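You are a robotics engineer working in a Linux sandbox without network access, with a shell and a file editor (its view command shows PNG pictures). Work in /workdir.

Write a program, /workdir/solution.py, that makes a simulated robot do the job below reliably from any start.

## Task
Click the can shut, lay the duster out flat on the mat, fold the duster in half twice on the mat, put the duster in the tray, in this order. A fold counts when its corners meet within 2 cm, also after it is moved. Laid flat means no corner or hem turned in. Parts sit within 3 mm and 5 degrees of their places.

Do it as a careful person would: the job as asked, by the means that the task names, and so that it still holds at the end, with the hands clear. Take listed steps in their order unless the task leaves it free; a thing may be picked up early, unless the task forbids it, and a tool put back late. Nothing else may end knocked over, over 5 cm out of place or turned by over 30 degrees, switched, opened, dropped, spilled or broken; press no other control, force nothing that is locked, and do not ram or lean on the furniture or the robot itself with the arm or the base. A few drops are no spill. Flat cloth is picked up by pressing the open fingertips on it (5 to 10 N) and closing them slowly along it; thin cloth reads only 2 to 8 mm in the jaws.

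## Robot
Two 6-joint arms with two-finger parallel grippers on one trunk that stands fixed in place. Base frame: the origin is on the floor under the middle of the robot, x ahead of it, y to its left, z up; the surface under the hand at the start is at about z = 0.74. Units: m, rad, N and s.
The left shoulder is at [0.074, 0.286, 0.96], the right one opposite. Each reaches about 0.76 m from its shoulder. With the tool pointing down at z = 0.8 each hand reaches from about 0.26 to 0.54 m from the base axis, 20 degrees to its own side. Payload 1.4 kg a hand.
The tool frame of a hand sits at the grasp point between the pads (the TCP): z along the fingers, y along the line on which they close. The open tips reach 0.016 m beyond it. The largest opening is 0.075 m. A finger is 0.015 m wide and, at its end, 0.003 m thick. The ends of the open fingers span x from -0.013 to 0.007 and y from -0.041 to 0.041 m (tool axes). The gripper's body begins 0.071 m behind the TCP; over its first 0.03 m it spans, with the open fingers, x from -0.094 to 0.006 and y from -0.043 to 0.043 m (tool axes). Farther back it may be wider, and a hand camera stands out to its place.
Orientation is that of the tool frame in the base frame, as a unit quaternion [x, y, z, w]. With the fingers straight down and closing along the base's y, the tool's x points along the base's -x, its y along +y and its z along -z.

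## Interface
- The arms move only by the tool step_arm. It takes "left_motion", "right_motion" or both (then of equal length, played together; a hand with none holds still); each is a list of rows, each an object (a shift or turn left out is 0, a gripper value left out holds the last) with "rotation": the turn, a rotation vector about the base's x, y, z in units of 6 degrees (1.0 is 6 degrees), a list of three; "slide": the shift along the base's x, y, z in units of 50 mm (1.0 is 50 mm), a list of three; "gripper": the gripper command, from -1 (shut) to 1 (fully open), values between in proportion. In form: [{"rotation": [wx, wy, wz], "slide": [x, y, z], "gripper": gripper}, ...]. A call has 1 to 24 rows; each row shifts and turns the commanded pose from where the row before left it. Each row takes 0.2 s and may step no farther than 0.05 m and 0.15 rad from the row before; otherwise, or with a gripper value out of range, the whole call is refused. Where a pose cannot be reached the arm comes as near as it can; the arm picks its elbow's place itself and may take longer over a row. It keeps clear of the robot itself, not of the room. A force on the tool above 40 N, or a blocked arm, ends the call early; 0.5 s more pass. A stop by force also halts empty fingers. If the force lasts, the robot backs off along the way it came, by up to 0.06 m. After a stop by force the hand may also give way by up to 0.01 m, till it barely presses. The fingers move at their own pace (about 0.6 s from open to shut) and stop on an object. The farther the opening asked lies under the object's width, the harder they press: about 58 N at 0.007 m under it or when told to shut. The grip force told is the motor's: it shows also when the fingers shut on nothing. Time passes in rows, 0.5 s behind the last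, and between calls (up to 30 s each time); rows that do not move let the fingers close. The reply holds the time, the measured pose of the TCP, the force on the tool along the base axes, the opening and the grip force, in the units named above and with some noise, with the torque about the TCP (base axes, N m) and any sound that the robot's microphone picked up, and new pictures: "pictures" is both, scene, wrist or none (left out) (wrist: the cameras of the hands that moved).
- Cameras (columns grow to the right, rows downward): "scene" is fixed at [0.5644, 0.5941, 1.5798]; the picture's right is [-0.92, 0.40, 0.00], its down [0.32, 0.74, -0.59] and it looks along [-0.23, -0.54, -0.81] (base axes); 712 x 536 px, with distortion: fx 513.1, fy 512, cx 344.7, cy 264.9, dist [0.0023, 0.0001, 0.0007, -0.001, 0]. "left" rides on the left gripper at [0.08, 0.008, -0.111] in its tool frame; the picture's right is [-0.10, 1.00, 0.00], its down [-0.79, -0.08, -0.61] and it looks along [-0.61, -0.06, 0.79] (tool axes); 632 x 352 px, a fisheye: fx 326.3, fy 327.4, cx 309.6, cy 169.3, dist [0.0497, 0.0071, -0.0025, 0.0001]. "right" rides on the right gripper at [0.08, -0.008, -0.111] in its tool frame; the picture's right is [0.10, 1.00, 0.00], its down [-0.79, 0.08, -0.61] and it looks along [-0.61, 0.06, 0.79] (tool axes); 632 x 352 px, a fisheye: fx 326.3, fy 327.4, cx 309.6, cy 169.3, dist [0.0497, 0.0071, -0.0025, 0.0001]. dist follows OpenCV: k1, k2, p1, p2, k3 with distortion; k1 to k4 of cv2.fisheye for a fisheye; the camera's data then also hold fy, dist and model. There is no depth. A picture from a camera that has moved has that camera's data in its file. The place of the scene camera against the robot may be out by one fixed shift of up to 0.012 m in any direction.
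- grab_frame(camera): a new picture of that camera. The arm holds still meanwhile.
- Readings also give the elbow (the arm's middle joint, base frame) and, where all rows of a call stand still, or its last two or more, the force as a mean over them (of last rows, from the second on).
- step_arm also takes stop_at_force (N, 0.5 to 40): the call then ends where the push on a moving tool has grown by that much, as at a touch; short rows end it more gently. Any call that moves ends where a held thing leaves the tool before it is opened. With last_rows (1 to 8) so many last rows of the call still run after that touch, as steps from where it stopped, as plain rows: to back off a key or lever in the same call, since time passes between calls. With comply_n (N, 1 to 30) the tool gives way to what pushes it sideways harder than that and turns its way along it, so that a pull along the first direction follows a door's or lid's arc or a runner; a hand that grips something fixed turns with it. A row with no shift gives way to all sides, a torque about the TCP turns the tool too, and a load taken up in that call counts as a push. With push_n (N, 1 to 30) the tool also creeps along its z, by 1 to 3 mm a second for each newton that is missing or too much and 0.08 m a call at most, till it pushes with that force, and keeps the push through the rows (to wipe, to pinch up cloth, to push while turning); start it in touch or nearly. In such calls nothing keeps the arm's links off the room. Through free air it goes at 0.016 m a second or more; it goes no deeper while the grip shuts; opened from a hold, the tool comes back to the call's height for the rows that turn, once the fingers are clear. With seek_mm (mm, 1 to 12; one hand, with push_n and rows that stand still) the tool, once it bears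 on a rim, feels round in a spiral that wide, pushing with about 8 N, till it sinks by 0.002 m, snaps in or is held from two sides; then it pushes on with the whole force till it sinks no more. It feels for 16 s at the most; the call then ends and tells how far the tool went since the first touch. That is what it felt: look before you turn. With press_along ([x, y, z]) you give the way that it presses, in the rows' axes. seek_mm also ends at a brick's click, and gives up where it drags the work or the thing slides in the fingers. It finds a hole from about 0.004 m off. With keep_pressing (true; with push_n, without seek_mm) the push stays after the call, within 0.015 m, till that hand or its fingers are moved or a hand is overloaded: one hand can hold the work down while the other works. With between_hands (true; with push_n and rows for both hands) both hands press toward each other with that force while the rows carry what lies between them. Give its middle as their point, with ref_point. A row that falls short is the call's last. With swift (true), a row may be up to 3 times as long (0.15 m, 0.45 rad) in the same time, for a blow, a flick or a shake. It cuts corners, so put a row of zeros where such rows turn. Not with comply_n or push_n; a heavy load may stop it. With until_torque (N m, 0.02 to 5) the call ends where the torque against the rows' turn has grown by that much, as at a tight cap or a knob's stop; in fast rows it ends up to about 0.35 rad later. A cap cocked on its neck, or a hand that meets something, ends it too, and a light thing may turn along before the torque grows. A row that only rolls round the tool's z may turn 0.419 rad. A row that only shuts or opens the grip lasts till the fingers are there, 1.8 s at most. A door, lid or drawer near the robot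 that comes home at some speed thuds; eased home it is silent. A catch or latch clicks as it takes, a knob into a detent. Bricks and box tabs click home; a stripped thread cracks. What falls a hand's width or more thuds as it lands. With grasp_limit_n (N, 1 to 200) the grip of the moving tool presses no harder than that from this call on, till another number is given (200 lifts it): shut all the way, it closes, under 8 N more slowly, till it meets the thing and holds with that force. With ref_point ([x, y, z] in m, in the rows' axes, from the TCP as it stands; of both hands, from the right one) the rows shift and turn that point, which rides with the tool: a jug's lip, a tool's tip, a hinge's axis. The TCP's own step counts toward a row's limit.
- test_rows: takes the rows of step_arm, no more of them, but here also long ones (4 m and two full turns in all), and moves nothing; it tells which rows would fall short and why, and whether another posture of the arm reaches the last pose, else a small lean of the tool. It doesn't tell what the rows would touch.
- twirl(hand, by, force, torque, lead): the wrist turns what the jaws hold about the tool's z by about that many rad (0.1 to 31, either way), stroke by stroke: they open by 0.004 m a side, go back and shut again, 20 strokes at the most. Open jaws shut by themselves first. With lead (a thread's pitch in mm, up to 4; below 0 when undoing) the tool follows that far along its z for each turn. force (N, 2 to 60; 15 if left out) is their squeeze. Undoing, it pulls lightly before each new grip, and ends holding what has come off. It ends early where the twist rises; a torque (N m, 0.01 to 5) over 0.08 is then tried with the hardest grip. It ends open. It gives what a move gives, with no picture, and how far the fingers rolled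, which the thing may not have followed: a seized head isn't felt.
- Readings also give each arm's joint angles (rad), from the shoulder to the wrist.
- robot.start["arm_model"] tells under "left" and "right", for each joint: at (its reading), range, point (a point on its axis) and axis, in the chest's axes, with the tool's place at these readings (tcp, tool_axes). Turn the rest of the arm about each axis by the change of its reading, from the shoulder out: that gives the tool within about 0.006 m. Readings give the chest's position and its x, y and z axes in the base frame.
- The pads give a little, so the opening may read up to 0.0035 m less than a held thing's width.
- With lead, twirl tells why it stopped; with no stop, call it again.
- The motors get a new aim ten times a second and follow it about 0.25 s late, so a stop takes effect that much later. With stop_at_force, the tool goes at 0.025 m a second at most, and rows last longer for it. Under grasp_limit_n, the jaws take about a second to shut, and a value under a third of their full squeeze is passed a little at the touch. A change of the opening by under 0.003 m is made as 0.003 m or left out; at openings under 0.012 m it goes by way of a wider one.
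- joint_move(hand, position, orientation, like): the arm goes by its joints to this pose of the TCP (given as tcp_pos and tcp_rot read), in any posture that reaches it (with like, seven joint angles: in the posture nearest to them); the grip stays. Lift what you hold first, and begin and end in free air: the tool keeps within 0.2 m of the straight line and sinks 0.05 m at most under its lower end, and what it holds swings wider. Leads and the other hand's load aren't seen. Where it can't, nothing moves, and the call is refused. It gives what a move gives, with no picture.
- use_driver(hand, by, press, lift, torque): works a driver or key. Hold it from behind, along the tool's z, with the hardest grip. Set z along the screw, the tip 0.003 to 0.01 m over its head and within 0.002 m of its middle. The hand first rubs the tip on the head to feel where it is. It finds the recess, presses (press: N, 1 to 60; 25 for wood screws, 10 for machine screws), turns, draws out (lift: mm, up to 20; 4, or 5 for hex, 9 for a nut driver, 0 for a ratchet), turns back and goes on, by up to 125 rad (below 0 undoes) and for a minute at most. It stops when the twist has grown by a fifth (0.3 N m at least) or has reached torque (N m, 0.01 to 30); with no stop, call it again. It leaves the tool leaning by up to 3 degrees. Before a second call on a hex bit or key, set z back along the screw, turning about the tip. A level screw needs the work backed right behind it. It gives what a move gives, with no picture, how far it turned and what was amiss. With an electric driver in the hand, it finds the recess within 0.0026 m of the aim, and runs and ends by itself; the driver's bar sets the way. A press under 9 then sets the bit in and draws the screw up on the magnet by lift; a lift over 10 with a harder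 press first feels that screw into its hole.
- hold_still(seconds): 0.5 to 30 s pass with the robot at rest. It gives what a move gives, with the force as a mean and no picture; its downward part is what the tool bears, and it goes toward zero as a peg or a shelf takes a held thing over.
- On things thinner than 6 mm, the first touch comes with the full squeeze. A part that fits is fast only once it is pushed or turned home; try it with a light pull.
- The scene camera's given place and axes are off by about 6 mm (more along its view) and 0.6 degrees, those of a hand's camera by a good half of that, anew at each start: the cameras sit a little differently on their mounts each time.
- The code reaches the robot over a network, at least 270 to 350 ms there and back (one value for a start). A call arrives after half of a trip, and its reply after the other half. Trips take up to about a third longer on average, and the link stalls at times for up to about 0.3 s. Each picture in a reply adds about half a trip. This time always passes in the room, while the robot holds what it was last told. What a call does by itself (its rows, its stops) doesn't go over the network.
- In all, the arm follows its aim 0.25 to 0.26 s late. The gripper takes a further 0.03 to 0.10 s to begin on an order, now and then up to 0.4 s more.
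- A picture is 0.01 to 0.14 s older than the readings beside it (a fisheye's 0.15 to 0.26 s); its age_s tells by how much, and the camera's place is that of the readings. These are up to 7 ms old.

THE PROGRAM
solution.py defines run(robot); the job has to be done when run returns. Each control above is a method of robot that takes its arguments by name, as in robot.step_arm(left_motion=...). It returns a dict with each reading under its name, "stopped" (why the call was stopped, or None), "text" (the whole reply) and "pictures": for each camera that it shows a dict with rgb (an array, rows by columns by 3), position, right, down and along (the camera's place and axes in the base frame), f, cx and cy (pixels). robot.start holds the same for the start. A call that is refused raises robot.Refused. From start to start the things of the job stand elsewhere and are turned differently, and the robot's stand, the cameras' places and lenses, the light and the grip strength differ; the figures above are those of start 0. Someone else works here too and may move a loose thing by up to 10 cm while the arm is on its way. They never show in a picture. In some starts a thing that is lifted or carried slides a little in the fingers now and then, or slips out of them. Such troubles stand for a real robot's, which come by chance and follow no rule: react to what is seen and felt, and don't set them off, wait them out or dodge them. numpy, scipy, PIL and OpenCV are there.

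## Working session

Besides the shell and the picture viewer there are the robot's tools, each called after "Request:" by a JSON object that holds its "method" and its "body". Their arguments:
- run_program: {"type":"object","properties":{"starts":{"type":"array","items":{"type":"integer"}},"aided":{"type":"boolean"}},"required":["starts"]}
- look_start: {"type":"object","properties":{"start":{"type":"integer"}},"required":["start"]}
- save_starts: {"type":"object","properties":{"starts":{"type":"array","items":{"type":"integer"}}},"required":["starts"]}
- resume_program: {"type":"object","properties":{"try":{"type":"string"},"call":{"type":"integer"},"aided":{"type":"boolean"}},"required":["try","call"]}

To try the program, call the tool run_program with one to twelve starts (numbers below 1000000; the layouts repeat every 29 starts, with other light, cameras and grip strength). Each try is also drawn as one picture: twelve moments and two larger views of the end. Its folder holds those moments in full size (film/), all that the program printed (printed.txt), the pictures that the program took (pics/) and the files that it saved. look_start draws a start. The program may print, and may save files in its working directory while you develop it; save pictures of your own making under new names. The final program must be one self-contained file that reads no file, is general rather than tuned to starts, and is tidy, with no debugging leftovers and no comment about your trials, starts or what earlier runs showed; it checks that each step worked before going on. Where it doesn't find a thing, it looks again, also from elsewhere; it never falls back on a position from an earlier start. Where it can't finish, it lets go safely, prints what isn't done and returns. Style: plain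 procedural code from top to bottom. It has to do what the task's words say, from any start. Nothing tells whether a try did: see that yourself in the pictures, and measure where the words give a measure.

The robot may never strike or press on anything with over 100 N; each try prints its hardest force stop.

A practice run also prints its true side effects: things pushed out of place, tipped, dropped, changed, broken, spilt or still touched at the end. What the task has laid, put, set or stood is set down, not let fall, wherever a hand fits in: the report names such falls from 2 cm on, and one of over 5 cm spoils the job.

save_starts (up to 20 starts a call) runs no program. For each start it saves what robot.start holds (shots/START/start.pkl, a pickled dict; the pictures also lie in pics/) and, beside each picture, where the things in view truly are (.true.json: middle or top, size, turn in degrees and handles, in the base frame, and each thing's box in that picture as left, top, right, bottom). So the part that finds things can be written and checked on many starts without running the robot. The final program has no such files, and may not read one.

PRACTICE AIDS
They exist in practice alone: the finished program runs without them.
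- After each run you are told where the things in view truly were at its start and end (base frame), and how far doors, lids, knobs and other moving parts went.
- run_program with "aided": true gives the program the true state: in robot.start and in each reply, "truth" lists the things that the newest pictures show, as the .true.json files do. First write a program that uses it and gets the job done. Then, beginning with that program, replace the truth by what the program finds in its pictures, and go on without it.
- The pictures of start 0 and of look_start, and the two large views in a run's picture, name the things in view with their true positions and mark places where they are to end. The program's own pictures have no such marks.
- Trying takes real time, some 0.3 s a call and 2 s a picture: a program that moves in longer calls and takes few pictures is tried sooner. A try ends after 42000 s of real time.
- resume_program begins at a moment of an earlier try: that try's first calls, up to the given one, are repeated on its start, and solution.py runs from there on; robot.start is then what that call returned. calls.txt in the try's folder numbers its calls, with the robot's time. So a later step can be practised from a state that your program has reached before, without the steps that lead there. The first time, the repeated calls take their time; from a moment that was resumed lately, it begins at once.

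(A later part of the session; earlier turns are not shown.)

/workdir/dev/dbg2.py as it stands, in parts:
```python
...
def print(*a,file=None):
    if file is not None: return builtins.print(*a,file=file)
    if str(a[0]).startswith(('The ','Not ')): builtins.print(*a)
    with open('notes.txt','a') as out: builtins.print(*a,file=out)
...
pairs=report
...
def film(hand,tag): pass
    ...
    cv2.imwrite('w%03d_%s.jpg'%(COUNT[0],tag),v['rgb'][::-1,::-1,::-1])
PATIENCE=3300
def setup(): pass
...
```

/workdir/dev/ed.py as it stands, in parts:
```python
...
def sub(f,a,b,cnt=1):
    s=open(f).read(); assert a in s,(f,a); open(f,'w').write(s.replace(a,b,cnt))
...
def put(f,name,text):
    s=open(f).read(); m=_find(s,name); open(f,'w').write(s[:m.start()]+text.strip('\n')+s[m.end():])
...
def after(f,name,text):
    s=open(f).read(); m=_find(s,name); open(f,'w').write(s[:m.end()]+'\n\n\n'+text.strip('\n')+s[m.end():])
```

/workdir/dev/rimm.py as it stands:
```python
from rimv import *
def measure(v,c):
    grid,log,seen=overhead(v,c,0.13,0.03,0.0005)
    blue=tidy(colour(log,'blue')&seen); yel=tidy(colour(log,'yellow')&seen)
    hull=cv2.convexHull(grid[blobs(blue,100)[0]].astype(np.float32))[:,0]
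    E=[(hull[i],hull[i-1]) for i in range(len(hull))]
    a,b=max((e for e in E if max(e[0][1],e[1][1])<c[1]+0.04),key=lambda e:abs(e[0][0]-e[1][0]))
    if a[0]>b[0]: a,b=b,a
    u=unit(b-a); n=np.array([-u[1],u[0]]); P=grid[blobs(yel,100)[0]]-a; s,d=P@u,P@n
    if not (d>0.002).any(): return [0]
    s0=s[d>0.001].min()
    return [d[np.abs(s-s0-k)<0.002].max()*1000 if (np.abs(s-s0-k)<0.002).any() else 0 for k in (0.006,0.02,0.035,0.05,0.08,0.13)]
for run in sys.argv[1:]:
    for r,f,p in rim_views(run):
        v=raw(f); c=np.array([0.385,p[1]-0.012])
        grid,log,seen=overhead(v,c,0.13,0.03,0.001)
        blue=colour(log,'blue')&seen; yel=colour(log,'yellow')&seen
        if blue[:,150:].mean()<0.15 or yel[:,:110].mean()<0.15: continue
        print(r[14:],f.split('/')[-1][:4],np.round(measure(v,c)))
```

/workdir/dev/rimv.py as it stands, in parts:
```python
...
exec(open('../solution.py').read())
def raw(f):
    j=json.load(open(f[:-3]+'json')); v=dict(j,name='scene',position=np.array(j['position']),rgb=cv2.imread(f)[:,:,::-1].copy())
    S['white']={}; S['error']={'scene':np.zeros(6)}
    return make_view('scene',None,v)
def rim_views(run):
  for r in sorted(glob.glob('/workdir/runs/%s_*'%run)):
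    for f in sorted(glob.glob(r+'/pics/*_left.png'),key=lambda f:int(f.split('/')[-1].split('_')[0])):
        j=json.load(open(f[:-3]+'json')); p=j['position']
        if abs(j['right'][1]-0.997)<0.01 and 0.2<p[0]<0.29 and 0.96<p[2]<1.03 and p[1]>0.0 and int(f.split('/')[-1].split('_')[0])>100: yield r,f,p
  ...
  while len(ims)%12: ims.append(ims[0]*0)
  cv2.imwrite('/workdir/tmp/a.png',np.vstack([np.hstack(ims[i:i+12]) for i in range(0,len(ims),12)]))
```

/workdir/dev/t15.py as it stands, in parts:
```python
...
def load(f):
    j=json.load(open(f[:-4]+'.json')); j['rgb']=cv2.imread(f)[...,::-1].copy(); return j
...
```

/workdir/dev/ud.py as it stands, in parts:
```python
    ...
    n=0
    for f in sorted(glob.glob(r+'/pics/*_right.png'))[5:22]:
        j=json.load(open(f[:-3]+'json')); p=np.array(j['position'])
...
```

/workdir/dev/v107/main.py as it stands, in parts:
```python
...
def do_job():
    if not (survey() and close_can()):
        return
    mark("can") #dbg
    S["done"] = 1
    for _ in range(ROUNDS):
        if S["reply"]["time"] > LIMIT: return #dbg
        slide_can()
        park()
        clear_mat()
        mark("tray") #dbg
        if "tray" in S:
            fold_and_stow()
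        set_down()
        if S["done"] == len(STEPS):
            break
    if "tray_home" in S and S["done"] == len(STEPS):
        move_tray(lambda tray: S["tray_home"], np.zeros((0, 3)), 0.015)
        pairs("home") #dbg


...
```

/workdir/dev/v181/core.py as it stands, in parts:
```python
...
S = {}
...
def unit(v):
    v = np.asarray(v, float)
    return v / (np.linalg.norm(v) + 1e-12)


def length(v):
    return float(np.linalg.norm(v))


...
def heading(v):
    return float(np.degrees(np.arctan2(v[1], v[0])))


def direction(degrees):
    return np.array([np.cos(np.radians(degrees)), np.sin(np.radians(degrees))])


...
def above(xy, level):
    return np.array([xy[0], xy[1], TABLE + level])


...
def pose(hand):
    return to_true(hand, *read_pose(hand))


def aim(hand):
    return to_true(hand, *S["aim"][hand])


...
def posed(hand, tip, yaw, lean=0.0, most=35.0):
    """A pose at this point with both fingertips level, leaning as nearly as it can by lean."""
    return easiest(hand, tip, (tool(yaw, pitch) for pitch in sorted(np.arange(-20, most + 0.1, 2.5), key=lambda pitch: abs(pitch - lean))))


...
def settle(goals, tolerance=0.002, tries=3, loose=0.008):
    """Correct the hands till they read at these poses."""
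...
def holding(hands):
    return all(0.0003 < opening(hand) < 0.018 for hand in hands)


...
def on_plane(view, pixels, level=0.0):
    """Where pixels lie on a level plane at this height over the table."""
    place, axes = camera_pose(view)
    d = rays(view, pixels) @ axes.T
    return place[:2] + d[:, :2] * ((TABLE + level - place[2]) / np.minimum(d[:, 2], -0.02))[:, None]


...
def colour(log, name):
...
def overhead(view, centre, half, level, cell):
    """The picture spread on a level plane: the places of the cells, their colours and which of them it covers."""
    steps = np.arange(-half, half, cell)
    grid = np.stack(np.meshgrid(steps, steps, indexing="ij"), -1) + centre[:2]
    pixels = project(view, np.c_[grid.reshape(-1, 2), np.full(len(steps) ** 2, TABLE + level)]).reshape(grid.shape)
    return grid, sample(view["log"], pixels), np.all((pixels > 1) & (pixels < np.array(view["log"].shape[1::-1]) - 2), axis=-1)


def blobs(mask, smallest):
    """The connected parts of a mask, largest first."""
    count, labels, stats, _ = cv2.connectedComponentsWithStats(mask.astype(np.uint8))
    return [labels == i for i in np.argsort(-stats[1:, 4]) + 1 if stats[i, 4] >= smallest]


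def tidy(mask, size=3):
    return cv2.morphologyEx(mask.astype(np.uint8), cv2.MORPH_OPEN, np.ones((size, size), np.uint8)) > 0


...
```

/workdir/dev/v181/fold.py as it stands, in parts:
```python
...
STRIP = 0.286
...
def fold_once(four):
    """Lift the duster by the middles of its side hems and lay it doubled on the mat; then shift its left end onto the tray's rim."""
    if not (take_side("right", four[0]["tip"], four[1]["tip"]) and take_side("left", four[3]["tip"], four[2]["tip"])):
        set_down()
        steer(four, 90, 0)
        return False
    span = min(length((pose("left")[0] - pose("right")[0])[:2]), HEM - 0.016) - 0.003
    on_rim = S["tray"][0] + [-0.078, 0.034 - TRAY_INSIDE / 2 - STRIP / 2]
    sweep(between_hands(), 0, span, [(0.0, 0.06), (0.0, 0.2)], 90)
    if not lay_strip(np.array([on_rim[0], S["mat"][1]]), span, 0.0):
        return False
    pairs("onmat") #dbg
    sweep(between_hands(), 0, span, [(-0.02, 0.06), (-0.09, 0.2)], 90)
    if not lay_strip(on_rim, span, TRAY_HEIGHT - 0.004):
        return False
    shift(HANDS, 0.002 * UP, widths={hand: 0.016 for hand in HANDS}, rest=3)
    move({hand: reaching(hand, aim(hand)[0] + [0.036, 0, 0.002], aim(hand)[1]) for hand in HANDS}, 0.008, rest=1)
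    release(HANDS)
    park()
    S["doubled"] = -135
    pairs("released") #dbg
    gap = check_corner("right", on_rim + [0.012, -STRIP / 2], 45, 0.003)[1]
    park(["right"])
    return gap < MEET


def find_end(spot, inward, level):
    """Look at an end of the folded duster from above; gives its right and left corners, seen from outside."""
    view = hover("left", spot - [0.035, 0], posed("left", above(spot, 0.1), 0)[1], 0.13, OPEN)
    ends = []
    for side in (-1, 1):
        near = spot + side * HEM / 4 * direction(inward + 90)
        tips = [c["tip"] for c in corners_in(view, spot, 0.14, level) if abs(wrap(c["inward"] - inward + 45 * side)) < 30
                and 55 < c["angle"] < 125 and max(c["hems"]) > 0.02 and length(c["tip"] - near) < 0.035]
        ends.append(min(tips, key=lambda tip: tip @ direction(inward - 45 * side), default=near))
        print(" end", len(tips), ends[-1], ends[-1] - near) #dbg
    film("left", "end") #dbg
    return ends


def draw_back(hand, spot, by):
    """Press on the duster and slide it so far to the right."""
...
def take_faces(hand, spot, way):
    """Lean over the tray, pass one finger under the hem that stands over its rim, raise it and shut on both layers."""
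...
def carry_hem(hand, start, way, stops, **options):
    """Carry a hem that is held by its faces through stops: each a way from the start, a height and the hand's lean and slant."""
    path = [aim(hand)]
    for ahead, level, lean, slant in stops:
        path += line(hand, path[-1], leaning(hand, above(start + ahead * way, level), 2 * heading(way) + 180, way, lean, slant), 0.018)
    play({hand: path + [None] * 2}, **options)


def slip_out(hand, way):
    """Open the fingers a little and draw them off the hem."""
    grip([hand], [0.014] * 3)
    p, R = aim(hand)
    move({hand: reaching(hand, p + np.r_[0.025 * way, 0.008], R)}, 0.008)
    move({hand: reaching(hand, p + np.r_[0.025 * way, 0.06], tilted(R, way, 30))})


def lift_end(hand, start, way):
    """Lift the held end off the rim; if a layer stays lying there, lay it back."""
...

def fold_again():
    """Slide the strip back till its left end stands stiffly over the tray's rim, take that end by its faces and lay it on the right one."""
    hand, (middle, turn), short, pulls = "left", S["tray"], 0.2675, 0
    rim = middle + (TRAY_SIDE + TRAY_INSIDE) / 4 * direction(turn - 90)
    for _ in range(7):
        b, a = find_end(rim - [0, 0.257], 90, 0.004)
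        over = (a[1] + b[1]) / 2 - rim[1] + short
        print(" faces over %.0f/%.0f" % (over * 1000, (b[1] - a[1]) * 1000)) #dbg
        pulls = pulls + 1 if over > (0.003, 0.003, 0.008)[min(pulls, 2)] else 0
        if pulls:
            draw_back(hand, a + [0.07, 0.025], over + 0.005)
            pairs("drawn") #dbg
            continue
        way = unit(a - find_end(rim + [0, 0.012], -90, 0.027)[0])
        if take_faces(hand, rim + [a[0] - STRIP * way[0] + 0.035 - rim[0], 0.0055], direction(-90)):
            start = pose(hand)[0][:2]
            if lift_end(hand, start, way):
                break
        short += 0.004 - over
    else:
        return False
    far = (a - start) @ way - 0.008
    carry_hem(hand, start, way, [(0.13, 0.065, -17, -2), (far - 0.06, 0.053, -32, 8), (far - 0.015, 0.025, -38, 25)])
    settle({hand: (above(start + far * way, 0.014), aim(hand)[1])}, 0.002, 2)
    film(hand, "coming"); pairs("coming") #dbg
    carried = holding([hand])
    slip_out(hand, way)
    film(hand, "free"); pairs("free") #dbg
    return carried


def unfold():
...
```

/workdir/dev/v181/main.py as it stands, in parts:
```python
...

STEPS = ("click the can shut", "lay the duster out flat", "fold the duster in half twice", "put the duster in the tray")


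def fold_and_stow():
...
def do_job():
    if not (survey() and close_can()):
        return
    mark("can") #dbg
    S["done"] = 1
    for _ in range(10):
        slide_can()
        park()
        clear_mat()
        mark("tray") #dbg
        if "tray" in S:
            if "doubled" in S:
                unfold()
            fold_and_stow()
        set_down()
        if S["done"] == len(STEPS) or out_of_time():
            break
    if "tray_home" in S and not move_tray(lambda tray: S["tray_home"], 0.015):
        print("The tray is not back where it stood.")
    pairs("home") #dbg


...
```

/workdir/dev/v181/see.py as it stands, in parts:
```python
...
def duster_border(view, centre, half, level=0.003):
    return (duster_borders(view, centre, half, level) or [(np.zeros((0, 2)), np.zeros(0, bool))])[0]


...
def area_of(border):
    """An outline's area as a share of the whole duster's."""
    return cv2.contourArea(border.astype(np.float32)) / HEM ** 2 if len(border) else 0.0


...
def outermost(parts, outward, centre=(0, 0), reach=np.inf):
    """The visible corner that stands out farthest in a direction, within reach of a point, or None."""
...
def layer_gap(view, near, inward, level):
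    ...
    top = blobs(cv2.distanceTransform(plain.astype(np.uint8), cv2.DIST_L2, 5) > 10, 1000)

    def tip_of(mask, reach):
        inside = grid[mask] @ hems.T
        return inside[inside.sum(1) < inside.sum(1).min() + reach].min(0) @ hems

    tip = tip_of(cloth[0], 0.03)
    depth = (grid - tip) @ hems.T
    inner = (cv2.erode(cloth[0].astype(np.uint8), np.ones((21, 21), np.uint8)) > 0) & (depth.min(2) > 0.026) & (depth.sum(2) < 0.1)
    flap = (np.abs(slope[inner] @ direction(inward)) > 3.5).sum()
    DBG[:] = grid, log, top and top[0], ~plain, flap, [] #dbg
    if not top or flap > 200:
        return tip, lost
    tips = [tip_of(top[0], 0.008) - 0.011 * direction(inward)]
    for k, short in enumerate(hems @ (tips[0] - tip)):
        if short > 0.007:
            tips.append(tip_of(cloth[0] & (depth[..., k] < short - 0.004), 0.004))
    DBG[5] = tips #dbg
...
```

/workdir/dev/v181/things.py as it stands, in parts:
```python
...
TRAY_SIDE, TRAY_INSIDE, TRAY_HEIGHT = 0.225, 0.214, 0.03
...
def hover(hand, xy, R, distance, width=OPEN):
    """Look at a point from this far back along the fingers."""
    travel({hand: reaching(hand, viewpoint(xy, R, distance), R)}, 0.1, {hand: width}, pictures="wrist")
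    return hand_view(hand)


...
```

```bash
cd /workdir/dev; rm -f notes.txt; sed -i 's/^def raw(f):/del print\ndef raw(f):/' rimv.py; python3 rimm.py 181 169 168; for r in 168 169; do for d in ../runs/${r}_*; do echo -n "${d##*start}: "; cat $d/printed.txt $d/notes.txt 2>/dev/null | grep -E 'faces L|^#[0-9]+ free' | tail -2 | sed 's/faces//; s/#[0-9]* free 0...//' | tr '\n' '|'; echo; done; done
```

```text
181_start312 199_ [14. 15. 15. 16. 18. 22.]
181_start313 198_ [ 9. 11. 13. 15. 18. 21.]
181_start315 226_ [0]
181_start315 251_ [ 3.  2.  0. -1. -1. -1.]
181_start315 277_ [0]
181_start315 586_ [12. 13. 13. 12. 14. 14.]
181_start316 1056 [0]
181_start316 1077 [0]
181_start316 1102 [0]
181_start318 262_ [23. 23. 22. 22. 24. 24.]
181_start319 594_ [12. 16. 16. 18. 20. 25.]
181_start319 1026 [16. 18. 18. 21. 23. 28.]
181_start320 214_ [12. 14. 15. 17. 20. 23.]
181_start321 218_ [11. 12. 10. 14. 15. 19.]
181_start322 207_ [11. 14. 16. 17. 19. 26.]
181_start322 517_ [ 2.  6. 10. 15. 25.  0.]
181_start322 543_ [ 2.  5. 10. 14. 17.  0.]
181_start322 1511 [ 7. 10. 11. 12. 16. 21.]
181_start323 209_ [0]
181_start323 236_ [0]
181_start323 263_ [0]
181_start323 626_ [12. 12. 14. 15. 19. 24.]
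181_start323 651_ [ 7.  8. 10. 10. 13. 16.]
181_start323 827_ [ 0.  6.  7.  9. 16. 22.]
169_start224 225_ [21. 23. 23. 24. 26. 27.]
169_start225 424_ [12. 12. 12. 13. 17. 22.]
169_start226 262_ [ 4.  4.  3.  4.  8. 13.]
169_start227 260_ [29. 26. 24. 24. 24. 22.]
169_start229 279_ [11. 12. 15. 17. 21. 27.]
169_start231 223_ [28. 28. 27. 27. 27. 27.]
169_start232 242_ [11. 12. 13. 16. 18. 23.]
169_start233 252_ [21. 21. 21. 21. 22. 24.]
169_start234 259_ [22. 20. 21. 23. 24. 26.]
169_start235 382_ [18. 19. 19. 20. 21. 23.]
168_start213 308_ [25. 26. 26. 26. 28. 28.]
168_start215 209_ [29. 27. 25. 23. 23. 22.]
168_start216 228_ [24. 25. 25. 25. 27. 29.]
168_start219 258_ [27. 27. 26. 27. 28. 29.]
168_start221 339_ [13. 13. 14. 16. 18. 24.]
212:   L [[19, 34], [18, 26]]|  L [[19, 34], [17, 26]]|
213:   L [[20, 33], [20, 28]]| [[315, -10, 5], [313, -3, 15], [309, -1, 16], [313, 0, 17]]|
214: 
215:   L [[12, 14], [9, 9]]|  L [[11, 14], [8, 8]]|
216:   L [[18, 44], [20, 31]]| [[318, -9, 2], [315, -11, 4], [311, 4, 3], [316, 4, 11]]|
217:   L [[12, 32], [13, 29]]|  L [[11, 33], [11, 30]]|
218:   L [[16, 33], [24, 20]]| [[326, 41, 1], [321, 40, 7], [313, 50, 13], [317, 45, 11]]|
219:   L [[22, 39], [20, 17]]| [[326, -12, 2], [322, -12, 3], [318, -5, 1], [322, -6, 15]]|
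220:   L [[22, 38], [20, 25]]|  L [[22, 38], [20, 25]]|
221:   L [[5, 35], [12, 33]]| [[386, 83, 1], [341, 37, 2], [338, 47, 14], [341, 46, 15]]|
222:   L [[28, 31], [20, 17]]|  L [[28, 31], [20, 17]]|
223:   L [[10, 44], [1, 34]]| [[335, 135, 1], [331, 136, 2], [333, 136, 6], [357, 152, 8]]|
224:   L [[15, 40], [16, 28]]| [[337, 92, 1], [325, 94, 4], [318, 90, 5], [325, 91, 14]]|
225:   L [[8, 45], [11, 38]]| [[330, 39, 2], [327, 40, 2], [324, 32, 9], [327, 35, 15]]|
226:   L [[1, 40], [3, 39]]| [[315, 31, 2], [316, 35, 5], [316, 156, 4], [320, 44, 7]]|
227:   L [[21, 18], [17, 13]]| [[314, 140, 1], [310, 145, 5], [305, 141, 11], [313, 146, 11]]|
228: 
229:   L [[10, 45], [8, 38]]| [[348, 133, 3], [338, 133, 4], [342, 131, 8], [348, 136, 10]]|
230:   L [[-1, 39], [6, 37]]| [[324, -12, 1], [315, -14, 3], [320, -6, 10], [327, -10, 14]]|
231:   L [[21, 41], [20, 22]]| [[311, -53, 4], [308, -54, 6], [311, -64, 1], [315, -65, 13]]|
232:   L [[-5, 50], [10, 38]]| [[326, -14, 1], [315, -10, 4], [320, -19, 1], [322, -14, 20]]|
233:   L [[20, 38], [18, 32]]| [[329, -15, 4], [324, -9, 4], [324, -20, 7], [330, -16, 15]]|
234:   L [[19, 39], [4, 32]]| [[329, -12, 1], [316, -14, 3], [325, -20, 13], [341, 3, 26]]|
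235:   L [[14, 32], [16, 33]]| [[321, -58, 2], [316, -56, 3], [322, -59, 22], [324, -61, 22]]|
```

```bash
cd /workdir/dev; cat > e190.py <<'E'
exec(open('ed.py').read())
sub('fold.py','length(c["tip"] - near) < 0.035]','length(c["tip"] - near) < 0.06]')
sub('fold.py','[-0.078, 0.034 - TRAY_INSIDE','[-0.078, 0.04 - TRAY_INSIDE')
after('fold.py','find_end','''def overhang(rim, turn, x):
    """How far the strip's end reaches over the tray's rim. It is seen slantwise from above the tray, so that a droop adds to it."""
    spot = rim + [-0.035, 0.16]
    view = hover("left", spot, posed("left", above(spot, 0.1), 0)[1], 0.13, 0.02)
    grid, log, seen = overhead(view, rim, 0.11, TRAY_HEIGHT, 0.001)
    depth = (grid - rim) @ direction(turn + 90)
    edge = np.where(tidy(colour(log, "blue") & seen), depth, 0.008).min(1)
    hem = np.where(tidy(colour(log, "yellow") & seen), depth, -0.02).max(1)
    print(" faces edge %.0f hem" % (np.percentile(edge, 8) * 1000), np.round(hem[::20] * 1000)) #dbg
    return np.median(hem[np.argsort(np.abs(grid[:, 0, 0] - x))[:50]]) - np.percentile(edge, 8)
''')
put('fold.py','fold_again','''def fold_again():
    """Slide the strip back till its left end stands stiffly over the tray's rim, take that end by its faces and lay it on the right one."""
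    hand, (middle, turn), stiff = "left", S["tray"], 0.029
    rim = middle + (TRAY_SIDE + TRAY_INSIDE) / 4 * direction(turn - 90)
    for _ in range(9):
        b, a = find_end(rim - [0, 0.255], 90, 0.004)
        over, slack = overhang(rim, turn, a[0] + 0.04), (a[1] + b[1]) / 2 - rim[1] + 0.26
        print(" faces over %.0f slack %.0f/%.0f" % (over * 1000, slack * 1000, (b[1] - a[1]) * 1000)) #dbg
        if over < 0.002:
            return False
        if over > stiff:
            draw_back(hand, a + [0.08, 0.025], 0.005 + max(0.002, min(slack, 2 * (over - stiff))))
            pairs("drawn") #dbg
            continue
        way = unit(a + [0.003, 0] - find_end(rim + [0, 0.012], -90, 0.027)[0])
        if take_faces(hand, rim + [a[0] - STRIP * way[0] + 0.038 - rim[0], 0.0055], direction(-90)):
            start = pose(hand)[0][:2]
            if lift_end(hand, start, way):
                break
        stiff = max(over - 0.003, 0.02)
    else:
        return False
    far = (a - start) @ way - 0.25 * over
    carry_hem(hand, start, way, [(0.13, 0.065, -17, -2), (far - 0.06, 0.053, -32, 8), (far - 0.015, 0.025, -38, 25)])
    settle({hand: (above(start + far * way, 0.014), aim(hand)[1])}, 0.002, 2)
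    film(hand, "coming"); pairs("coming") #dbg
    carried = holding([hand])
    slip_out(hand, way)
    film(hand, "free"); pairs("free") #dbg
    return carried
''')
sub('main.py','for _ in range(10):','for _ in range(ROUNDS):')
sub('main.py','''"put the duster in the tray")
''','''"put the duster in the tray")
ROUNDS = 10
''')
E
python3 e190.py; cat > flapt.py <<'E'
from rimv import *
import re
def close_views(run):
  for r in sorted(glob.glob('/workdir/runs/%s_*'%run)):
    for f in sorted(glob.glob(r+'/pics/*_left.png')+glob.glob(r+'/pics/*_right.png'),key=lambda f:int(f.split('/')[-1].split('_')[0])):
        j=json.load(open(f[:-3]+'json')); p=j['position']; h=heading(j['down'])
        if 0.88<p[2]<0.965 and 25<h<70 and int(f.split('/')[-1].split('_')[0])>150: yield r,f,j
def flap(v,j,f):
    inward=heading(j['down'])+(5 if 'left' in f else -5)
    c=on_plane(v,np.array([[310,120.]]),0.007)[0]
    b=duster_border(v,c,0.19,0.007)
    if not len(b[0]) or not 0.1<area_of(b[0])<0.3: return None
    cn=outermost([b],inward+180)
    if cn is None or length(cn['tip']-c)>0.07: return None
    near=cn['tip']
    grid, log, seen = overhead(v, near + 0.06 * direction(inward), 0.085, 0.007, 0.0005)
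    hems=np.array([direction(inward - 45), direction(inward + 45)])
    cloth = blobs(tidy(colour(log, "yellow") & seen), 8000)
    if not cloth: return None
    shade = cv2.GaussianBlur(log[..., :2].mean(2), (0, 0), 1.3)
    slope = np.dstack([cv2.Sobel(shade, -1, 0, 1), cv2.Sobel(shade, -1, 1, 0)])
    slope /= np.median(np.linalg.norm(slope[cloth[0]], axis=1)) + 1e-6
    depth = (grid - near) @ hems.T
    inner = (cv2.erode(cloth[0].astype(np.uint8), np.ones((21, 21), np.uint8)) > 0) & (depth.min(2) > 0.026)&(depth.max(2)<0.096)
    return [int((np.abs(slope[inner&(depth.sum(2)<s)] @ direction(inward)) > t).sum()) for s,t in ((0.1,3.5),(0.15,3.5),(0.15,5),(0.2,5))]
res=[]
for run in sys.argv[1:]:
    for r,f,j in close_views(run):
        v=raw(f); x=flap(v,j,f)
        if x: res.append((x[2],x,r[14:].replace('_start',':'),v['rgb'][::-1,::-1,::-1][110:,190:470]))
res.sort(key=lambda t:-t[0]); print(len(res),[t[0] for t in res])
ims=[]
for _,x,r,im in res[:28]:
    im=cv2.resize(im,(224,194)); cv2.putText(im,r+' '+' '.join(map(str,x)),(2,12),0,0.4,(255,255,255),1); ims.append(im)
while len(ims)%7: ims.append(ims[0]*0)
cv2.imwrite('/workdir/tmp/a.png',np.vstack([np.hstack(ims[i:i+7]) for i in range(0,len(ims),7)]))
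E
time python3 flapt.py 181 169 168 162 161
```

```text
124 [1228, 1045, 965, 910, 699, 480, 480, 440, 325, 306, 282, 275, 267, 265, 255, 163, 111, 106, 82, 81, 71, 71, 42, 36, 35, 26, 6, 2, 0, 0, 0, 0, 0, 0, 0, 0, 0, 0, 0, 0, 0, 0, 0, 0, 0, 0, 0, 0, 0, 0, 0, 0, 0, 0, 0, 0, 0, 0, 0, 0, 0, 0, 0, 0, 0, 0, 0, 0, 0, 0, 0, 0, 0, 0, 0, 0, 0, 0, 0, 0, 0, 0, 0, 0, 0, 0, 0, 0, 0, 0, 0, 0, 0, 0, 0, 0, 0, 0, 0, 0, 0, 0, 0, 0, 0, 0, 0, 0, 0, 0, 0, 0, 0, 0, 0, 0, 0, 0, 0, 0, 0, 0, 0, 0]
real	0m31.684s
user	0m53.079s
sys	0m2.850s
```

View /workdir/tmp/a.png

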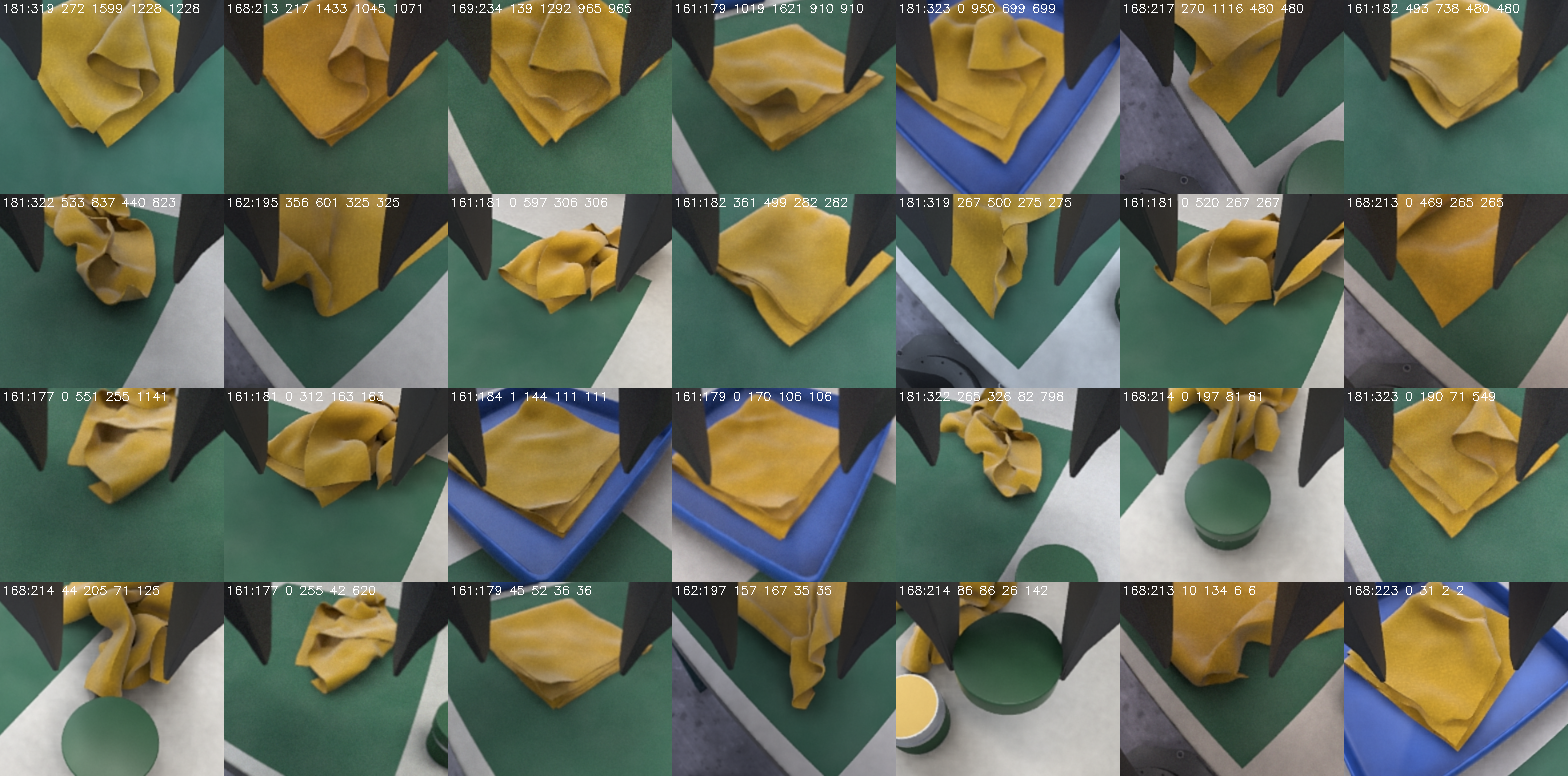

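```bash
cd /workdir/dev; cat > e191.py <<'E'
exec(open('ed.py').read())
sub('see.py',' & (depth.min(2) > 0.026) & (depth.sum(2) < 0.1)',' & (depth.min(2) > 0.026)')
sub('see.py','direction(inward)) > 3.5).sum()','direction(inward)) > 5).sum()')
E
python3 e191.py; sed -i 's/^PATIENCE=3300/PATIENCE=520; ROUNDS=1/' dbg2.py; ./m2.sh; grep -n 'out_of_time' *.py | grep -v '^e[0-9]' ; cat > t191.py <<'E'
from rimv import *
import rimv
G=rimv.__dict__
v=raw('/workdir/runs/181_start312/pics/199_left.png')
G['hover']=lambda *a: v; G['posed']=lambda *a,**k:(0,0)
print(overhang(np.array([0.391,0.313]),0.0,0.36))
E
python3 t191.py; cat core.py things.py can.py tray.py see.py cloth.py fold.py main.py | grep -v '#dbg$' > /tmp/clean.py; python3 -m pyflakes /tmp/clean.py 2>&1 | head; wc -l /tmp/clean.py
```

```text
dups ['play', 'look']
undefined run {'refusal'}
cloth.py:426:        if out_of_time():
core.py:591:def out_of_time():
main.py:50:        if S["done"] == len(STEPS) or out_of_time():
 faces edge -7 hem [-20.   1.  16.  15.  15.  15.  15.  16.  15. -20. -20.]
0.022000000000000013
python3.13: No module named pyflakes
1929 /tmp/clean.py
```

```bash
cd /workdir/dev; cat > e192.py <<'E'
exec(open('ed.py').read())
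put('fold.py','overhang','''def overhang(rim, turn, x):
    """How far the strip's end reaches over the tray's rim. It is seen slantwise from above the tray, so that a droop adds to it."""
    spot = rim + [-0.045, 0.16]
    view = hover("left", spot, posed("left", above(spot, 0.1), 0)[1], 0.13, 0.02)
    grid, log, seen = overhead(view, rim, 0.11, TRAY_HEIGHT, 0.001)
    depth, rows = (grid - rim) @ direction(turn + 90), grid[:, 0, 0]
    edge = np.where(tidy(colour(log, "blue") & seen), depth, 0.004).min(1)
    hem = np.where(tidy(colour(log, "yellow") & seen), depth, -0.02).max(1)
    print(" faces edge %.0f %.0f hem" % (edge[:40].min() * 1000, edge[-40:].min() * 1000), np.round(hem[::20] * 1000)) #dbg
    return np.median(hem[np.argsort(np.abs(rows - x))[:50]]) - np.interp(x, rows[[15, -15]], (edge[:40].min(), edge[-40:].min()))
''')
E
python3 e192.py; ./m2.sh; python3 t191.py; rm -f notes.txt
```

```text
dups ['play', 'look']
undefined run {'refusal'}
 faces edge 3 -8 hem [-20.   1.  16.  15.  15.  15.  15.  16.  15. -20. -20.]
0.015705263157894746
```

Request:
{"method": "run_program", "body": {"starts": [324,325,326,327,328,329,330,331,332,333,334,335]}}

```text
start 324: the program ran to its end; ended at 639 s after 276 calls; force stops 0; side effects: none; picture: runs/182_start324/film.png
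truly, at the start (base frame, m): wax can middle [0.385, -0.018, 0.759], turned 49.0 degrees; wax can lid middle [0.328, -0.136, 0.746], turned 102.0 degrees; duster middle [0.566, -0.032, 0.761], its own corners [[0.52, 0.029, 0.741], [0.477, -0.042, 0.762], [0.624, -0.019, 0.742], [0.635, 0.038, 0.754]], 22% lying open; mat top [0.46, 0.205, 0.74], turned -90.0 degrees; tray top [0.529, 0.399, 0.744], turned -69.0 degrees; crayon middle [0.372, -0.261, 0.748], turned -20.0 degrees; tray middle [0.529, 0.399, 0.755], turned -69.0 degrees
truly, at the end (base frame, m): wax can middle [0.385, -0.017, 0.759], turned 49.0 degrees; wax can lid middle [0.385, -0.017, 0.777], turned 115.0 degrees; duster middle [0.522, 0.412, 0.75], its own corners [[0.492, 0.315, 0.746], [0.493, 0.323, 0.745], [0.5, 0.323, 0.745], [0.487, 0.319, 0.752]], 25% lying open; mat top [0.46, 0.205, 0.74], turned -90.0 degrees; tray top [0.525, 0.4, 0.744], turned -71.0 degrees; crayon middle [0.372, -0.261, 0.748], turned -20.0 degrees; blue shorts middle [0.475, -0.525, 0.766], its own corners (two of the hem, then the upper outer ends) [[0.503, -0.448, 0.741], [0.511, -0.625, 0.741], [0.471, -0.514, 0.761], [0.5, -0.504, 0.768]], the middle of its top edge [0.516, -0.453, 0.765], 21% lying open; tray middle [0.525, 0.4, 0.755], turned -71.0 degrees
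Not done: fold the duster in half twice, put the duster in the tray.

start 325: the program ran to its end; ended at 673 s after 301 calls; force stops 0; side effects: none; picture: runs/182_start325/film.png
truly, at the start (base frame, m): wax can middle [0.288, -0.099, 0.759], turned 99.0 degrees; wax can lid middle [0.339, -0.221, 0.746], turned 3.0 degrees; duster middle [0.506, -0.135, 0.758], its own corners [[0.462, -0.106, 0.741], [0.407, -0.159, 0.755], [0.55, -0.11, 0.746], [0.535, -0.039, 0.743]], 23% lying open; mat top [0.41, 0.155, 0.74], turned -90.0 degrees; tray top [0.474, 0.404, 0.744], turned -83.0 degrees; crayon middle [0.321, -0.311, 0.748], turned -20.0 degrees
truly, at the end (base frame, m): wax can middle [0.286, -0.098, 0.759], turned 99.0 degrees; wax can lid middle [0.286, -0.098, 0.777], turned -14.0 degrees; duster middle [0.485, 0.394, 0.75], its own corners [[0.445, 0.302, 0.745], [0.454, 0.305, 0.748], [0.46, 0.308, 0.746], [0.444, 0.305, 0.766]], 26% lying open; mat top [0.41, 0.155, 0.74], turned -90.0 degrees; tray top [0.479, 0.401, 0.744], turned -83.0 degrees; crayon middle [0.321, -0.311, 0.748], turned -20.0 degrees; blue shorts middle [0.425, -0.575, 0.766], its own corners (two of the hem, then the upper outer ends) [[0.453, -0.498, 0.741], [0.461, -0.675, 0.741], [0.42, -0.564, 0.761], [0.45, -0.555, 0.768]], the middle of its top edge [0.465, -0.504, 0.765], 21% lying open; tray middle [0.479, 0.401, 0.755], turned -83.0 degrees
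Not done: fold the duster in half twice, put the duster in the tray.

start 326: the program ran to its end; ended at 750 s after 340 calls; force stops 0; side effects: none; picture: runs/182_start326/film.png
truly, at the start (base frame, m): wax can middle [0.273, -0.023, 0.759], turned -54.0 degrees; wax can lid middle [0.28, -0.162, 0.746], turned -143.0 degrees; duster middle [0.476, 0.008, 0.759], its own corners [[0.417, 0.015, 0.741], [0.408, -0.077, 0.75], [0.525, 0.047, 0.741], [0.432, 0.1, 0.742]], 26% lying open; mat top [0.36, 0.205, 0.74], turned -90.0 degrees; tray top [0.446, 0.475, 0.744], turned -106.0 degrees; crayon middle [0.271, -0.261, 0.748], turned -20.0 degrees; tray middle [0.446, 0.475, 0.755], turned -106.0 degrees
truly, at the end (base frame, m): wax can middle [0.273, -0.023, 0.759], turned -55.0 degrees; wax can lid middle [0.273, -0.023, 0.777], turned -119.0 degrees; duster middle [0.435, 0.469, 0.749], its own corners [[0.356, 0.402, 0.75], [0.362, 0.406, 0.748], [0.365, 0.408, 0.745], [0.357, 0.406, 0.752]], 26% lying open; mat top [0.36, 0.205, 0.74], turned -90.0 degrees; tray top [0.446, 0.474, 0.744], turned -106.0 degrees; crayon middle [0.271, -0.261, 0.748], turned -20.0 degrees; blue shorts middle [0.375, -0.525, 0.766], its own corners (two of the hem, then the upper outer ends) [[0.403, -0.448, 0.741], [0.411, -0.625, 0.741], [0.37, -0.514, 0.761], [0.4, -0.505, 0.768]], the middle of its top edge [0.415, -0.454, 0.765], 21% lying open; tray middle [0.446, 0.474, 0.755], turned -106.0 degrees
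The job is done.

start 327: the program ran to its end; ended at 852 s after 356 calls; force stops 0; side effects: none; picture: runs/182_start327/film.png
truly, at the start (base frame, m): wax can middle [0.249, -0.092, 0.759], turned 94.0 degrees; wax can lid middle [0.342, -0.175, 0.746], turned -155.0 degrees; duster middle [0.476, -0.07, 0.758], its own corners [[0.427, -0.064, 0.741], [0.396, -0.138, 0.756], [0.512, -0.035, 0.741], [0.474, 0.038, 0.743]], 24% lying open; mat top [0.41, 0.155, 0.74], turned -90.0 degrees; tray top [0.421, 0.405, 0.744], turned -70.0 degrees; crayon middle [0.321, -0.311, 0.748], turned -20.0 degrees; tray middle [0.421, 0.405, 0.755], turned -70.0 degrees
truly, at the end (base frame, m): wax can middle [0.249, -0.092, 0.759], turned 94.0 degrees; wax can lid middle [0.249, -0.092, 0.777], turned -145.0 degrees; duster middle [0.427, 0.42, 0.751], its own corners [[0.423, 0.316, 0.753], [0.417, 0.325, 0.746], [0.43, 0.327, 0.746], [0.415, 0.329, 0.753]], 25% lying open; mat top [0.41, 0.155, 0.74], turned -90.0 degrees; tray top [0.422, 0.41, 0.744], turned -70.0 degrees; crayon middle [0.321, -0.311, 0.748], turned -20.0 degrees; tray middle [0.422, 0.41, 0.755], turned -70.0 degrees; blue shorts middle [0.425, -0.575, 0.766], its own corners (two of the hem, then the upper outer ends) [[0.453, -0.498, 0.741], [0.461, -0.675, 0.741], [0.42, -0.564, 0.761], [0.45, -0.555, 0.768]], the middle of its top edge [0.465, -0.504, 0.765], 21% lying open
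The job is done.

start 328: the program ran to its end; ended at 583 s after 242 calls; force stops 0; side effects: none; picture: runs/182_start328/film.png
truly, at the start (base frame, m): wax can middle [0.284, -0.077, 0.759], turned -150.0 degrees; wax can lid middle [0.306, -0.19, 0.746], turned 112.0 degrees; duster middle [0.526, -0.128, 0.76], its own corners [[0.459, -0.054, 0.741], [0.436, -0.139, 0.758], [0.61, -0.125, 0.741], [0.548, -0.051, 0.741]], 24% lying open; mat top [0.41, 0.155, 0.74], turned -90.0 degrees; tray top [0.449, 0.411, 0.744], turned -73.0 degrees; crayon middle [0.322, -0.311, 0.748], turned -20.0 degrees; tray middle [0.449, 0.411, 0.755], turned -73.0 degrees
truly, at the end (base frame, m): wax can middle [0.285, -0.077, 0.759], turned -150.0 degrees; wax can lid middle [0.285, -0.077, 0.777], turned 132.0 degrees; duster middle [0.396, 0.147, 0.744], its own corners [[0.258, 0.294, 0.741], [0.266, 0.017, 0.743], [0.518, 0.072, 0.745], [0.54, 0.272, 0.741]], 82% lying open; mat top [0.41, 0.155, 0.74], turned -90.0 degrees; tray top [0.45, 0.416, 0.744], turned -73.0 degrees; crayon middle [0.322, -0.311, 0.748], turned -20.0 degrees; tray middle [0.45, 0.416, 0.755], turned -73.0 degrees; blue shorts middle [0.425, -0.575, 0.766], its own corners (two of the hem, then the upper outer ends) [[0.453, -0.498, 0.741], [0.461, -0.675, 0.741], [0.421, -0.564, 0.761], [0.45, -0.554, 0.768]], the middle of its top edge [0.466, -0.503, 0.765], 21% lying open
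Not done: lay the duster out flat, fold the duster in half twice, put the duster in the tray.

start 329: the program ran to its end; ended at 571 s after 249 calls; force stops 0; side effects: none; picture: runs/182_start329/film.png
truly, at the start (base frame, m): wax can middle [0.336, -0.135, 0.759], turned 102.0 degrees; wax can lid middle [0.3, -0.307, 0.746], turned -125.0 degrees; duster middle [0.487, -0.166, 0.758], its own corners [[0.424, -0.162, 0.741], [0.414, -0.243, 0.75], [0.514, -0.113, 0.742], [0.447, -0.08, 0.741]], 25% lying open; mat top [0.41, 0.055, 0.74], turned -90.0 degrees; tray top [0.367, 0.28, 0.744], turned -93.0 degrees; crayon middle [0.322, -0.411, 0.748], turned -20.0 degrees; tray middle [0.367, 0.28, 0.755], turned -93.0 degrees
truly, at the end (base frame, m): wax can middle [0.338, -0.167, 0.759], turned 103.0 degrees; wax can lid middle [0.338, -0.167, 0.777], turned -95.0 degrees; duster middle [0.369, 0.277, 0.75], its own corners [[0.312, 0.198, 0.754], [0.315, 0.194, 0.749], [0.322, 0.195, 0.748], [0.311, 0.199, 0.759]], 24% lying open; mat top [0.41, 0.055, 0.74], turned -90.0 degrees; tray top [0.367, 0.283, 0.744], turned -93.0 degrees; crayon middle [0.322, -0.411, 0.748], turned -20.0 degrees; tray middle [0.367, 0.283, 0.755], turned -93.0 degrees; blue shorts middle [0.425, -0.675, 0.766], its own corners (two of the hem, then the upper outer ends) [[0.453, -0.598, 0.741], [0.461, -0.775, 0.741], [0.421, -0.664, 0.761], [0.45, -0.654, 0.768]], the middle of its top edge [0.466, -0.603, 0.765], 21% lying open
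The job is done.

start 330: the program ran to its end; ended at 625 s after 281 calls; force stops 0; side effects: none; picture: runs/182_start330/film.png
truly, at the start (base frame, m): wax can middle [0.387, -0.15, 0.759], turned 86.0 degrees; wax can lid middle [0.495, -0.271, 0.746], turned -38.0 degrees; duster middle [0.513, -0.088, 0.757], its own corners [[0.421, -0.098, 0.741], [0.456, -0.155, 0.756], [0.541, -0.003, 0.741], [0.478, -0.008, 0.741]], 22% lying open; mat top [0.46, 0.105, 0.74], turned -90.0 degrees; tray top [0.502, 0.306, 0.744], turned -107.0 degrees; crayon middle [0.371, -0.361, 0.748], turned -20.0 degrees; blue shorts middle [0.475, -0.625, 0.766], its own corners (two of the hem, then the upper outer ends) [[0.503, -0.548, 0.741], [0.511, -0.725, 0.741], [0.47, -0.614, 0.761], [0.5, -0.605, 0.768]], the middle of its top edge [0.515, -0.554, 0.765], 21% lying open; tray middle [0.502, 0.306, 0.755], turned -107.0 degrees
truly, at the end (base frame, m): wax can middle [0.388, -0.151, 0.759], turned 86.0 degrees; wax can lid middle [0.388, -0.151, 0.777], turned -15.0 degrees; duster middle [0.464, 0.091, 0.745], its own corners [[0.328, 0.235, 0.742], [0.604, 0.154, 0.741], [0.623, 0.002, 0.741], [0.345, -0.051, 0.741]], 72% lying open; mat top [0.46, 0.105, 0.74], turned -90.0 degrees; tray top [0.499, 0.299, 0.745], turned -107.0 degrees; crayon middle [0.371, -0.361, 0.748], turned -20.0 degrees; tray middle [0.499, 0.299, 0.756], turned -107.0 degrees; blue shorts middle [0.475, -0.625, 0.766], its own corners (two of the hem, then the upper outer ends) [[0.503, -0.548, 0.741], [0.511, -0.725, 0.741], [0.47, -0.614, 0.761], [0.5, -0.605, 0.768]], the middle of its top edge [0.515, -0.554, 0.765], 21% lying open
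Not done: fold the duster in half twice, put the duster in the tray.

start 331: the program ran to its end; ended at 774 s after 342 calls; force stops 0; side effects: none; picture: runs/182_start331/film.png
truly, at the start (base frame, m): wax can middle [0.394, -0.357, 0.759], turned -124.0 degrees; wax can lid middle [0.324, -0.249, 0.746], turned -170.0 degrees; duster middle [0.512, -0.221, 0.758], its own corners [[0.452, -0.207, 0.741], [0.44, -0.294, 0.755], [0.557, -0.185, 0.743], [0.491, -0.111, 0.744]], 25% lying open; mat top [0.46, 0.005, 0.74], turned -90.0 degrees; tray top [0.453, 0.266, 0.744], turned -116.0 degrees; crayon middle [0.371, -0.461, 0.748], turned -20.0 degrees; tray middle [0.453, 0.266, 0.755], turned -116.0 degrees
truly, at the end (base frame, m): wax can middle [0.394, -0.357, 0.759], turned -124.0 degrees; wax can lid middle [0.394, -0.357, 0.777], turned 172.0 degrees; duster middle [0.44, 0.266, 0.749], its own corners [[0.366, 0.195, 0.752], [0.367, 0.2, 0.756], [0.366, 0.209, 0.745], [0.364, 0.207, 0.751]], 25% lying open; mat top [0.46, 0.005, 0.74], turned -90.0 degrees; tray top [0.443, 0.269, 0.744], turned -114.0 degrees; crayon middle [0.371, -0.461, 0.748], turned -20.0 degrees; tray middle [0.443, 0.269, 0.755], turned -114.0 degrees
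The job is done.

start 332: the program ran to its end; ended at 608 s after 269 calls; force stops 0; side effects: none; picture: runs/182_start332/film.png
truly, at the start (base frame, m): wax can middle [0.354, -0.147, 0.759], turned -106.0 degrees; wax can lid middle [0.325, -0.293, 0.746], turned -52.0 degrees; duster middle [0.471, -0.238, 0.759], its own corners [[0.422, -0.215, 0.741], [0.381, -0.291, 0.749], [0.518, -0.221, 0.741], [0.518, -0.136, 0.743]], 24% lying open; mat top [0.41, 0.055, 0.74], turned -90.0 degrees; tray top [0.463, 0.309, 0.744], turned -73.0 degrees; crayon middle [0.322, -0.411, 0.748], turned -20.0 degrees; tray middle [0.463, 0.309, 0.755], turned -73.0 degrees
truly, at the end (base frame, m): wax can middle [0.359, -0.165, 0.759], turned -106.0 degrees; wax can lid middle [0.359, -0.165, 0.777], turned -43.0 degrees; duster middle [0.455, 0.301, 0.749], its own corners [[0.449, 0.2, 0.752], [0.435, 0.205, 0.747], [0.434, 0.206, 0.745], [0.444, 0.204, 0.756]], 26% lying open; mat top [0.41, 0.055, 0.74], turned -90.0 degrees; tray top [0.458, 0.304, 0.744], turned -75.0 degrees; crayon middle [0.322, -0.411, 0.748], turned -20.0 degrees; tray middle [0.458, 0.304, 0.755], turned -75.0 degrees; blue shorts middle [0.425, -0.675, 0.766], its own corners (two of the hem, then the upper outer ends) [[0.453, -0.598, 0.741], [0.461, -0.775, 0.741], [0.421, -0.664, 0.761], [0.45, -0.654, 0.768]], the middle of its top edge [0.466, -0.603, 0.765], 21% lying open
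The job is done.

start 333: the program ran to its end; ended at 690 s after 301 calls; force stops 0; side effects: none; picture: runs/182_start333/film.png
truly, at the start (base frame, m): wax can middle [0.288, -0.114, 0.759], turned -30.0 degrees; wax can lid middle [0.381, -0.11, 0.746], turned -24.0 degrees; duster middle [0.557, -0.148, 0.761], its own corners [[0.466, -0.124, 0.741], [0.483, -0.217, 0.752], [0.633, -0.094, 0.741], [0.585, -0.048, 0.758]], 22% lying open; mat top [0.46, 0.105, 0.74], turned -90.0 degrees; tray top [0.396, 0.301, 0.744], turned -91.0 degrees; crayon middle [0.371, -0.361, 0.748], turned -20.0 degrees; tray middle [0.396, 0.301, 0.755], turned -91.0 degrees
truly, at the end (base frame, m): wax can middle [0.289, -0.114, 0.759], turned -30.0 degrees; wax can lid middle [0.289, -0.114, 0.777], turned -45.0 degrees; duster middle [0.407, 0.301, 0.748], its own corners [[0.369, 0.206, 0.751], [0.38, 0.206, 0.747], [0.382, 0.21, 0.745], [0.363, 0.213, 0.754]], 26% lying open; mat top [0.46, 0.105, 0.74], turned -90.0 degrees; tray top [0.398, 0.307, 0.744], turned -91.0 degrees; crayon middle [0.371, -0.361, 0.748], turned -20.0 degrees; tray middle [0.398, 0.307, 0.755], turned -91.0 degrees; blue shorts middle [0.475, -0.625, 0.766], its own corners (two of the hem, then the upper outer ends) [[0.503, -0.548, 0.741], [0.511, -0.725, 0.741], [0.47, -0.614, 0.761], [0.5, -0.605, 0.768]], the middle of its top edge [0.515, -0.554, 0.765], 21% lying open
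Not done: fold the duster in half twice, put the duster in the tray.

start 334: the program ran to its end; ended at 743 s after 327 calls; force stops 0; side effects: none; picture: runs/182_start334/film.png
truly, at the start (base frame, m): wax can middle [0.212, -0.103, 0.759], turned 34.0 degrees; wax can lid middle [0.344, -0.216, 0.746], turned -109.0 degrees; duster middle [0.517, -0.18, 0.759], its own corners [[0.463, -0.181, 0.741], [0.438, -0.257, 0.751], [0.563, -0.149, 0.741], [0.533, -0.083, 0.746]], 25% lying open; mat top [0.41, 0.105, 0.74], turned -90.0 degrees; tray top [0.363, 0.381, 0.744], turned -71.0 degrees; crayon middle [0.321, -0.361, 0.748], turned -20.0 degrees; tray middle [0.363, 0.381, 0.755], turned -71.0 degrees
truly, at the end (base frame, m): wax can middle [0.215, -0.117, 0.759], turned 35.0 degrees; wax can lid middle [0.215, -0.117, 0.777], turned -83.0 degrees; duster middle [0.365, 0.381, 0.749], its own corners [[0.349, 0.285, 0.748], [0.352, 0.283, 0.746], [0.349, 0.284, 0.745], [0.342, 0.289, 0.76]], 26% lying open; mat top [0.41, 0.105, 0.74], turned -90.0 degrees; tray top [0.365, 0.388, 0.744], turned -69.0 degrees; crayon middle [0.321, -0.361, 0.748], turned -20.0 degrees; tray middle [0.365, 0.388, 0.755], turned -69.0 degrees; blue shorts middle [0.425, -0.625, 0.766], its own corners (two of the hem, then the upper outer ends) [[0.453, -0.548, 0.741], [0.461, -0.725, 0.741], [0.42, -0.614, 0.761], [0.45, -0.605, 0.768]], the middle of its top edge [0.465, -0.554, 0.765], 21% lying open
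The job is done.

start 335: the program ran to its end; ended at 527 s after 239 calls; force stops 0; side effects: none; picture: runs/182_start335/film.png
truly, at the start (base frame, m): wax can middle [0.38, -0.133, 0.759], turned 4.0 degrees; wax can lid middle [0.343, -0.285, 0.746], turned 61.0 degrees; duster middle [0.525, -0.232, 0.756], its own corners [[0.46, -0.195, 0.741], [0.428, -0.286, 0.751], [0.578, -0.216, 0.741], [0.534, -0.131, 0.741]], 29% lying open; mat top [0.46, 0.055, 0.74], turned -90.0 degrees; tray top [0.555, 0.282, 0.744], turned -115.0 degrees; crayon middle [0.371, -0.411, 0.748], turned -20.0 degrees; tray middle [0.555, 0.282, 0.755], turned -115.0 degrees
truly, at the end (base frame, m): wax can middle [0.37, -0.165, 0.759], turned 1.0 degrees; wax can lid middle [0.37, -0.165, 0.777], turned 53.0 degrees; duster middle [0.278, 0.06, 0.752], its own corners [[0.287, 0.183, 0.741], [0.27, -0.084, 0.741], [0.293, -0.085, 0.742], [0.293, 0.193, 0.741]], 26% lying open; mat top [0.46, 0.055, 0.74], turned -90.0 degrees; tray top [0.552, 0.284, 0.744], turned -114.0 degrees; crayon middle [0.371, -0.411, 0.748], turned -20.0 degrees; tray middle [0.552, 0.284, 0.755], turned -114.0 degrees; blue shorts middle [0.475, -0.675, 0.766], its own corners (two of the hem, then the upper outer ends) [[0.503, -0.598, 0.741], [0.511, -0.775, 0.741], [0.47, -0.664, 0.761], [0.5, -0.655, 0.768]], the middle of its top edge [0.515, -0.604, 0.765], 21% lying open
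Not done: fold the duster in half twice, put the duster in the tray.
```

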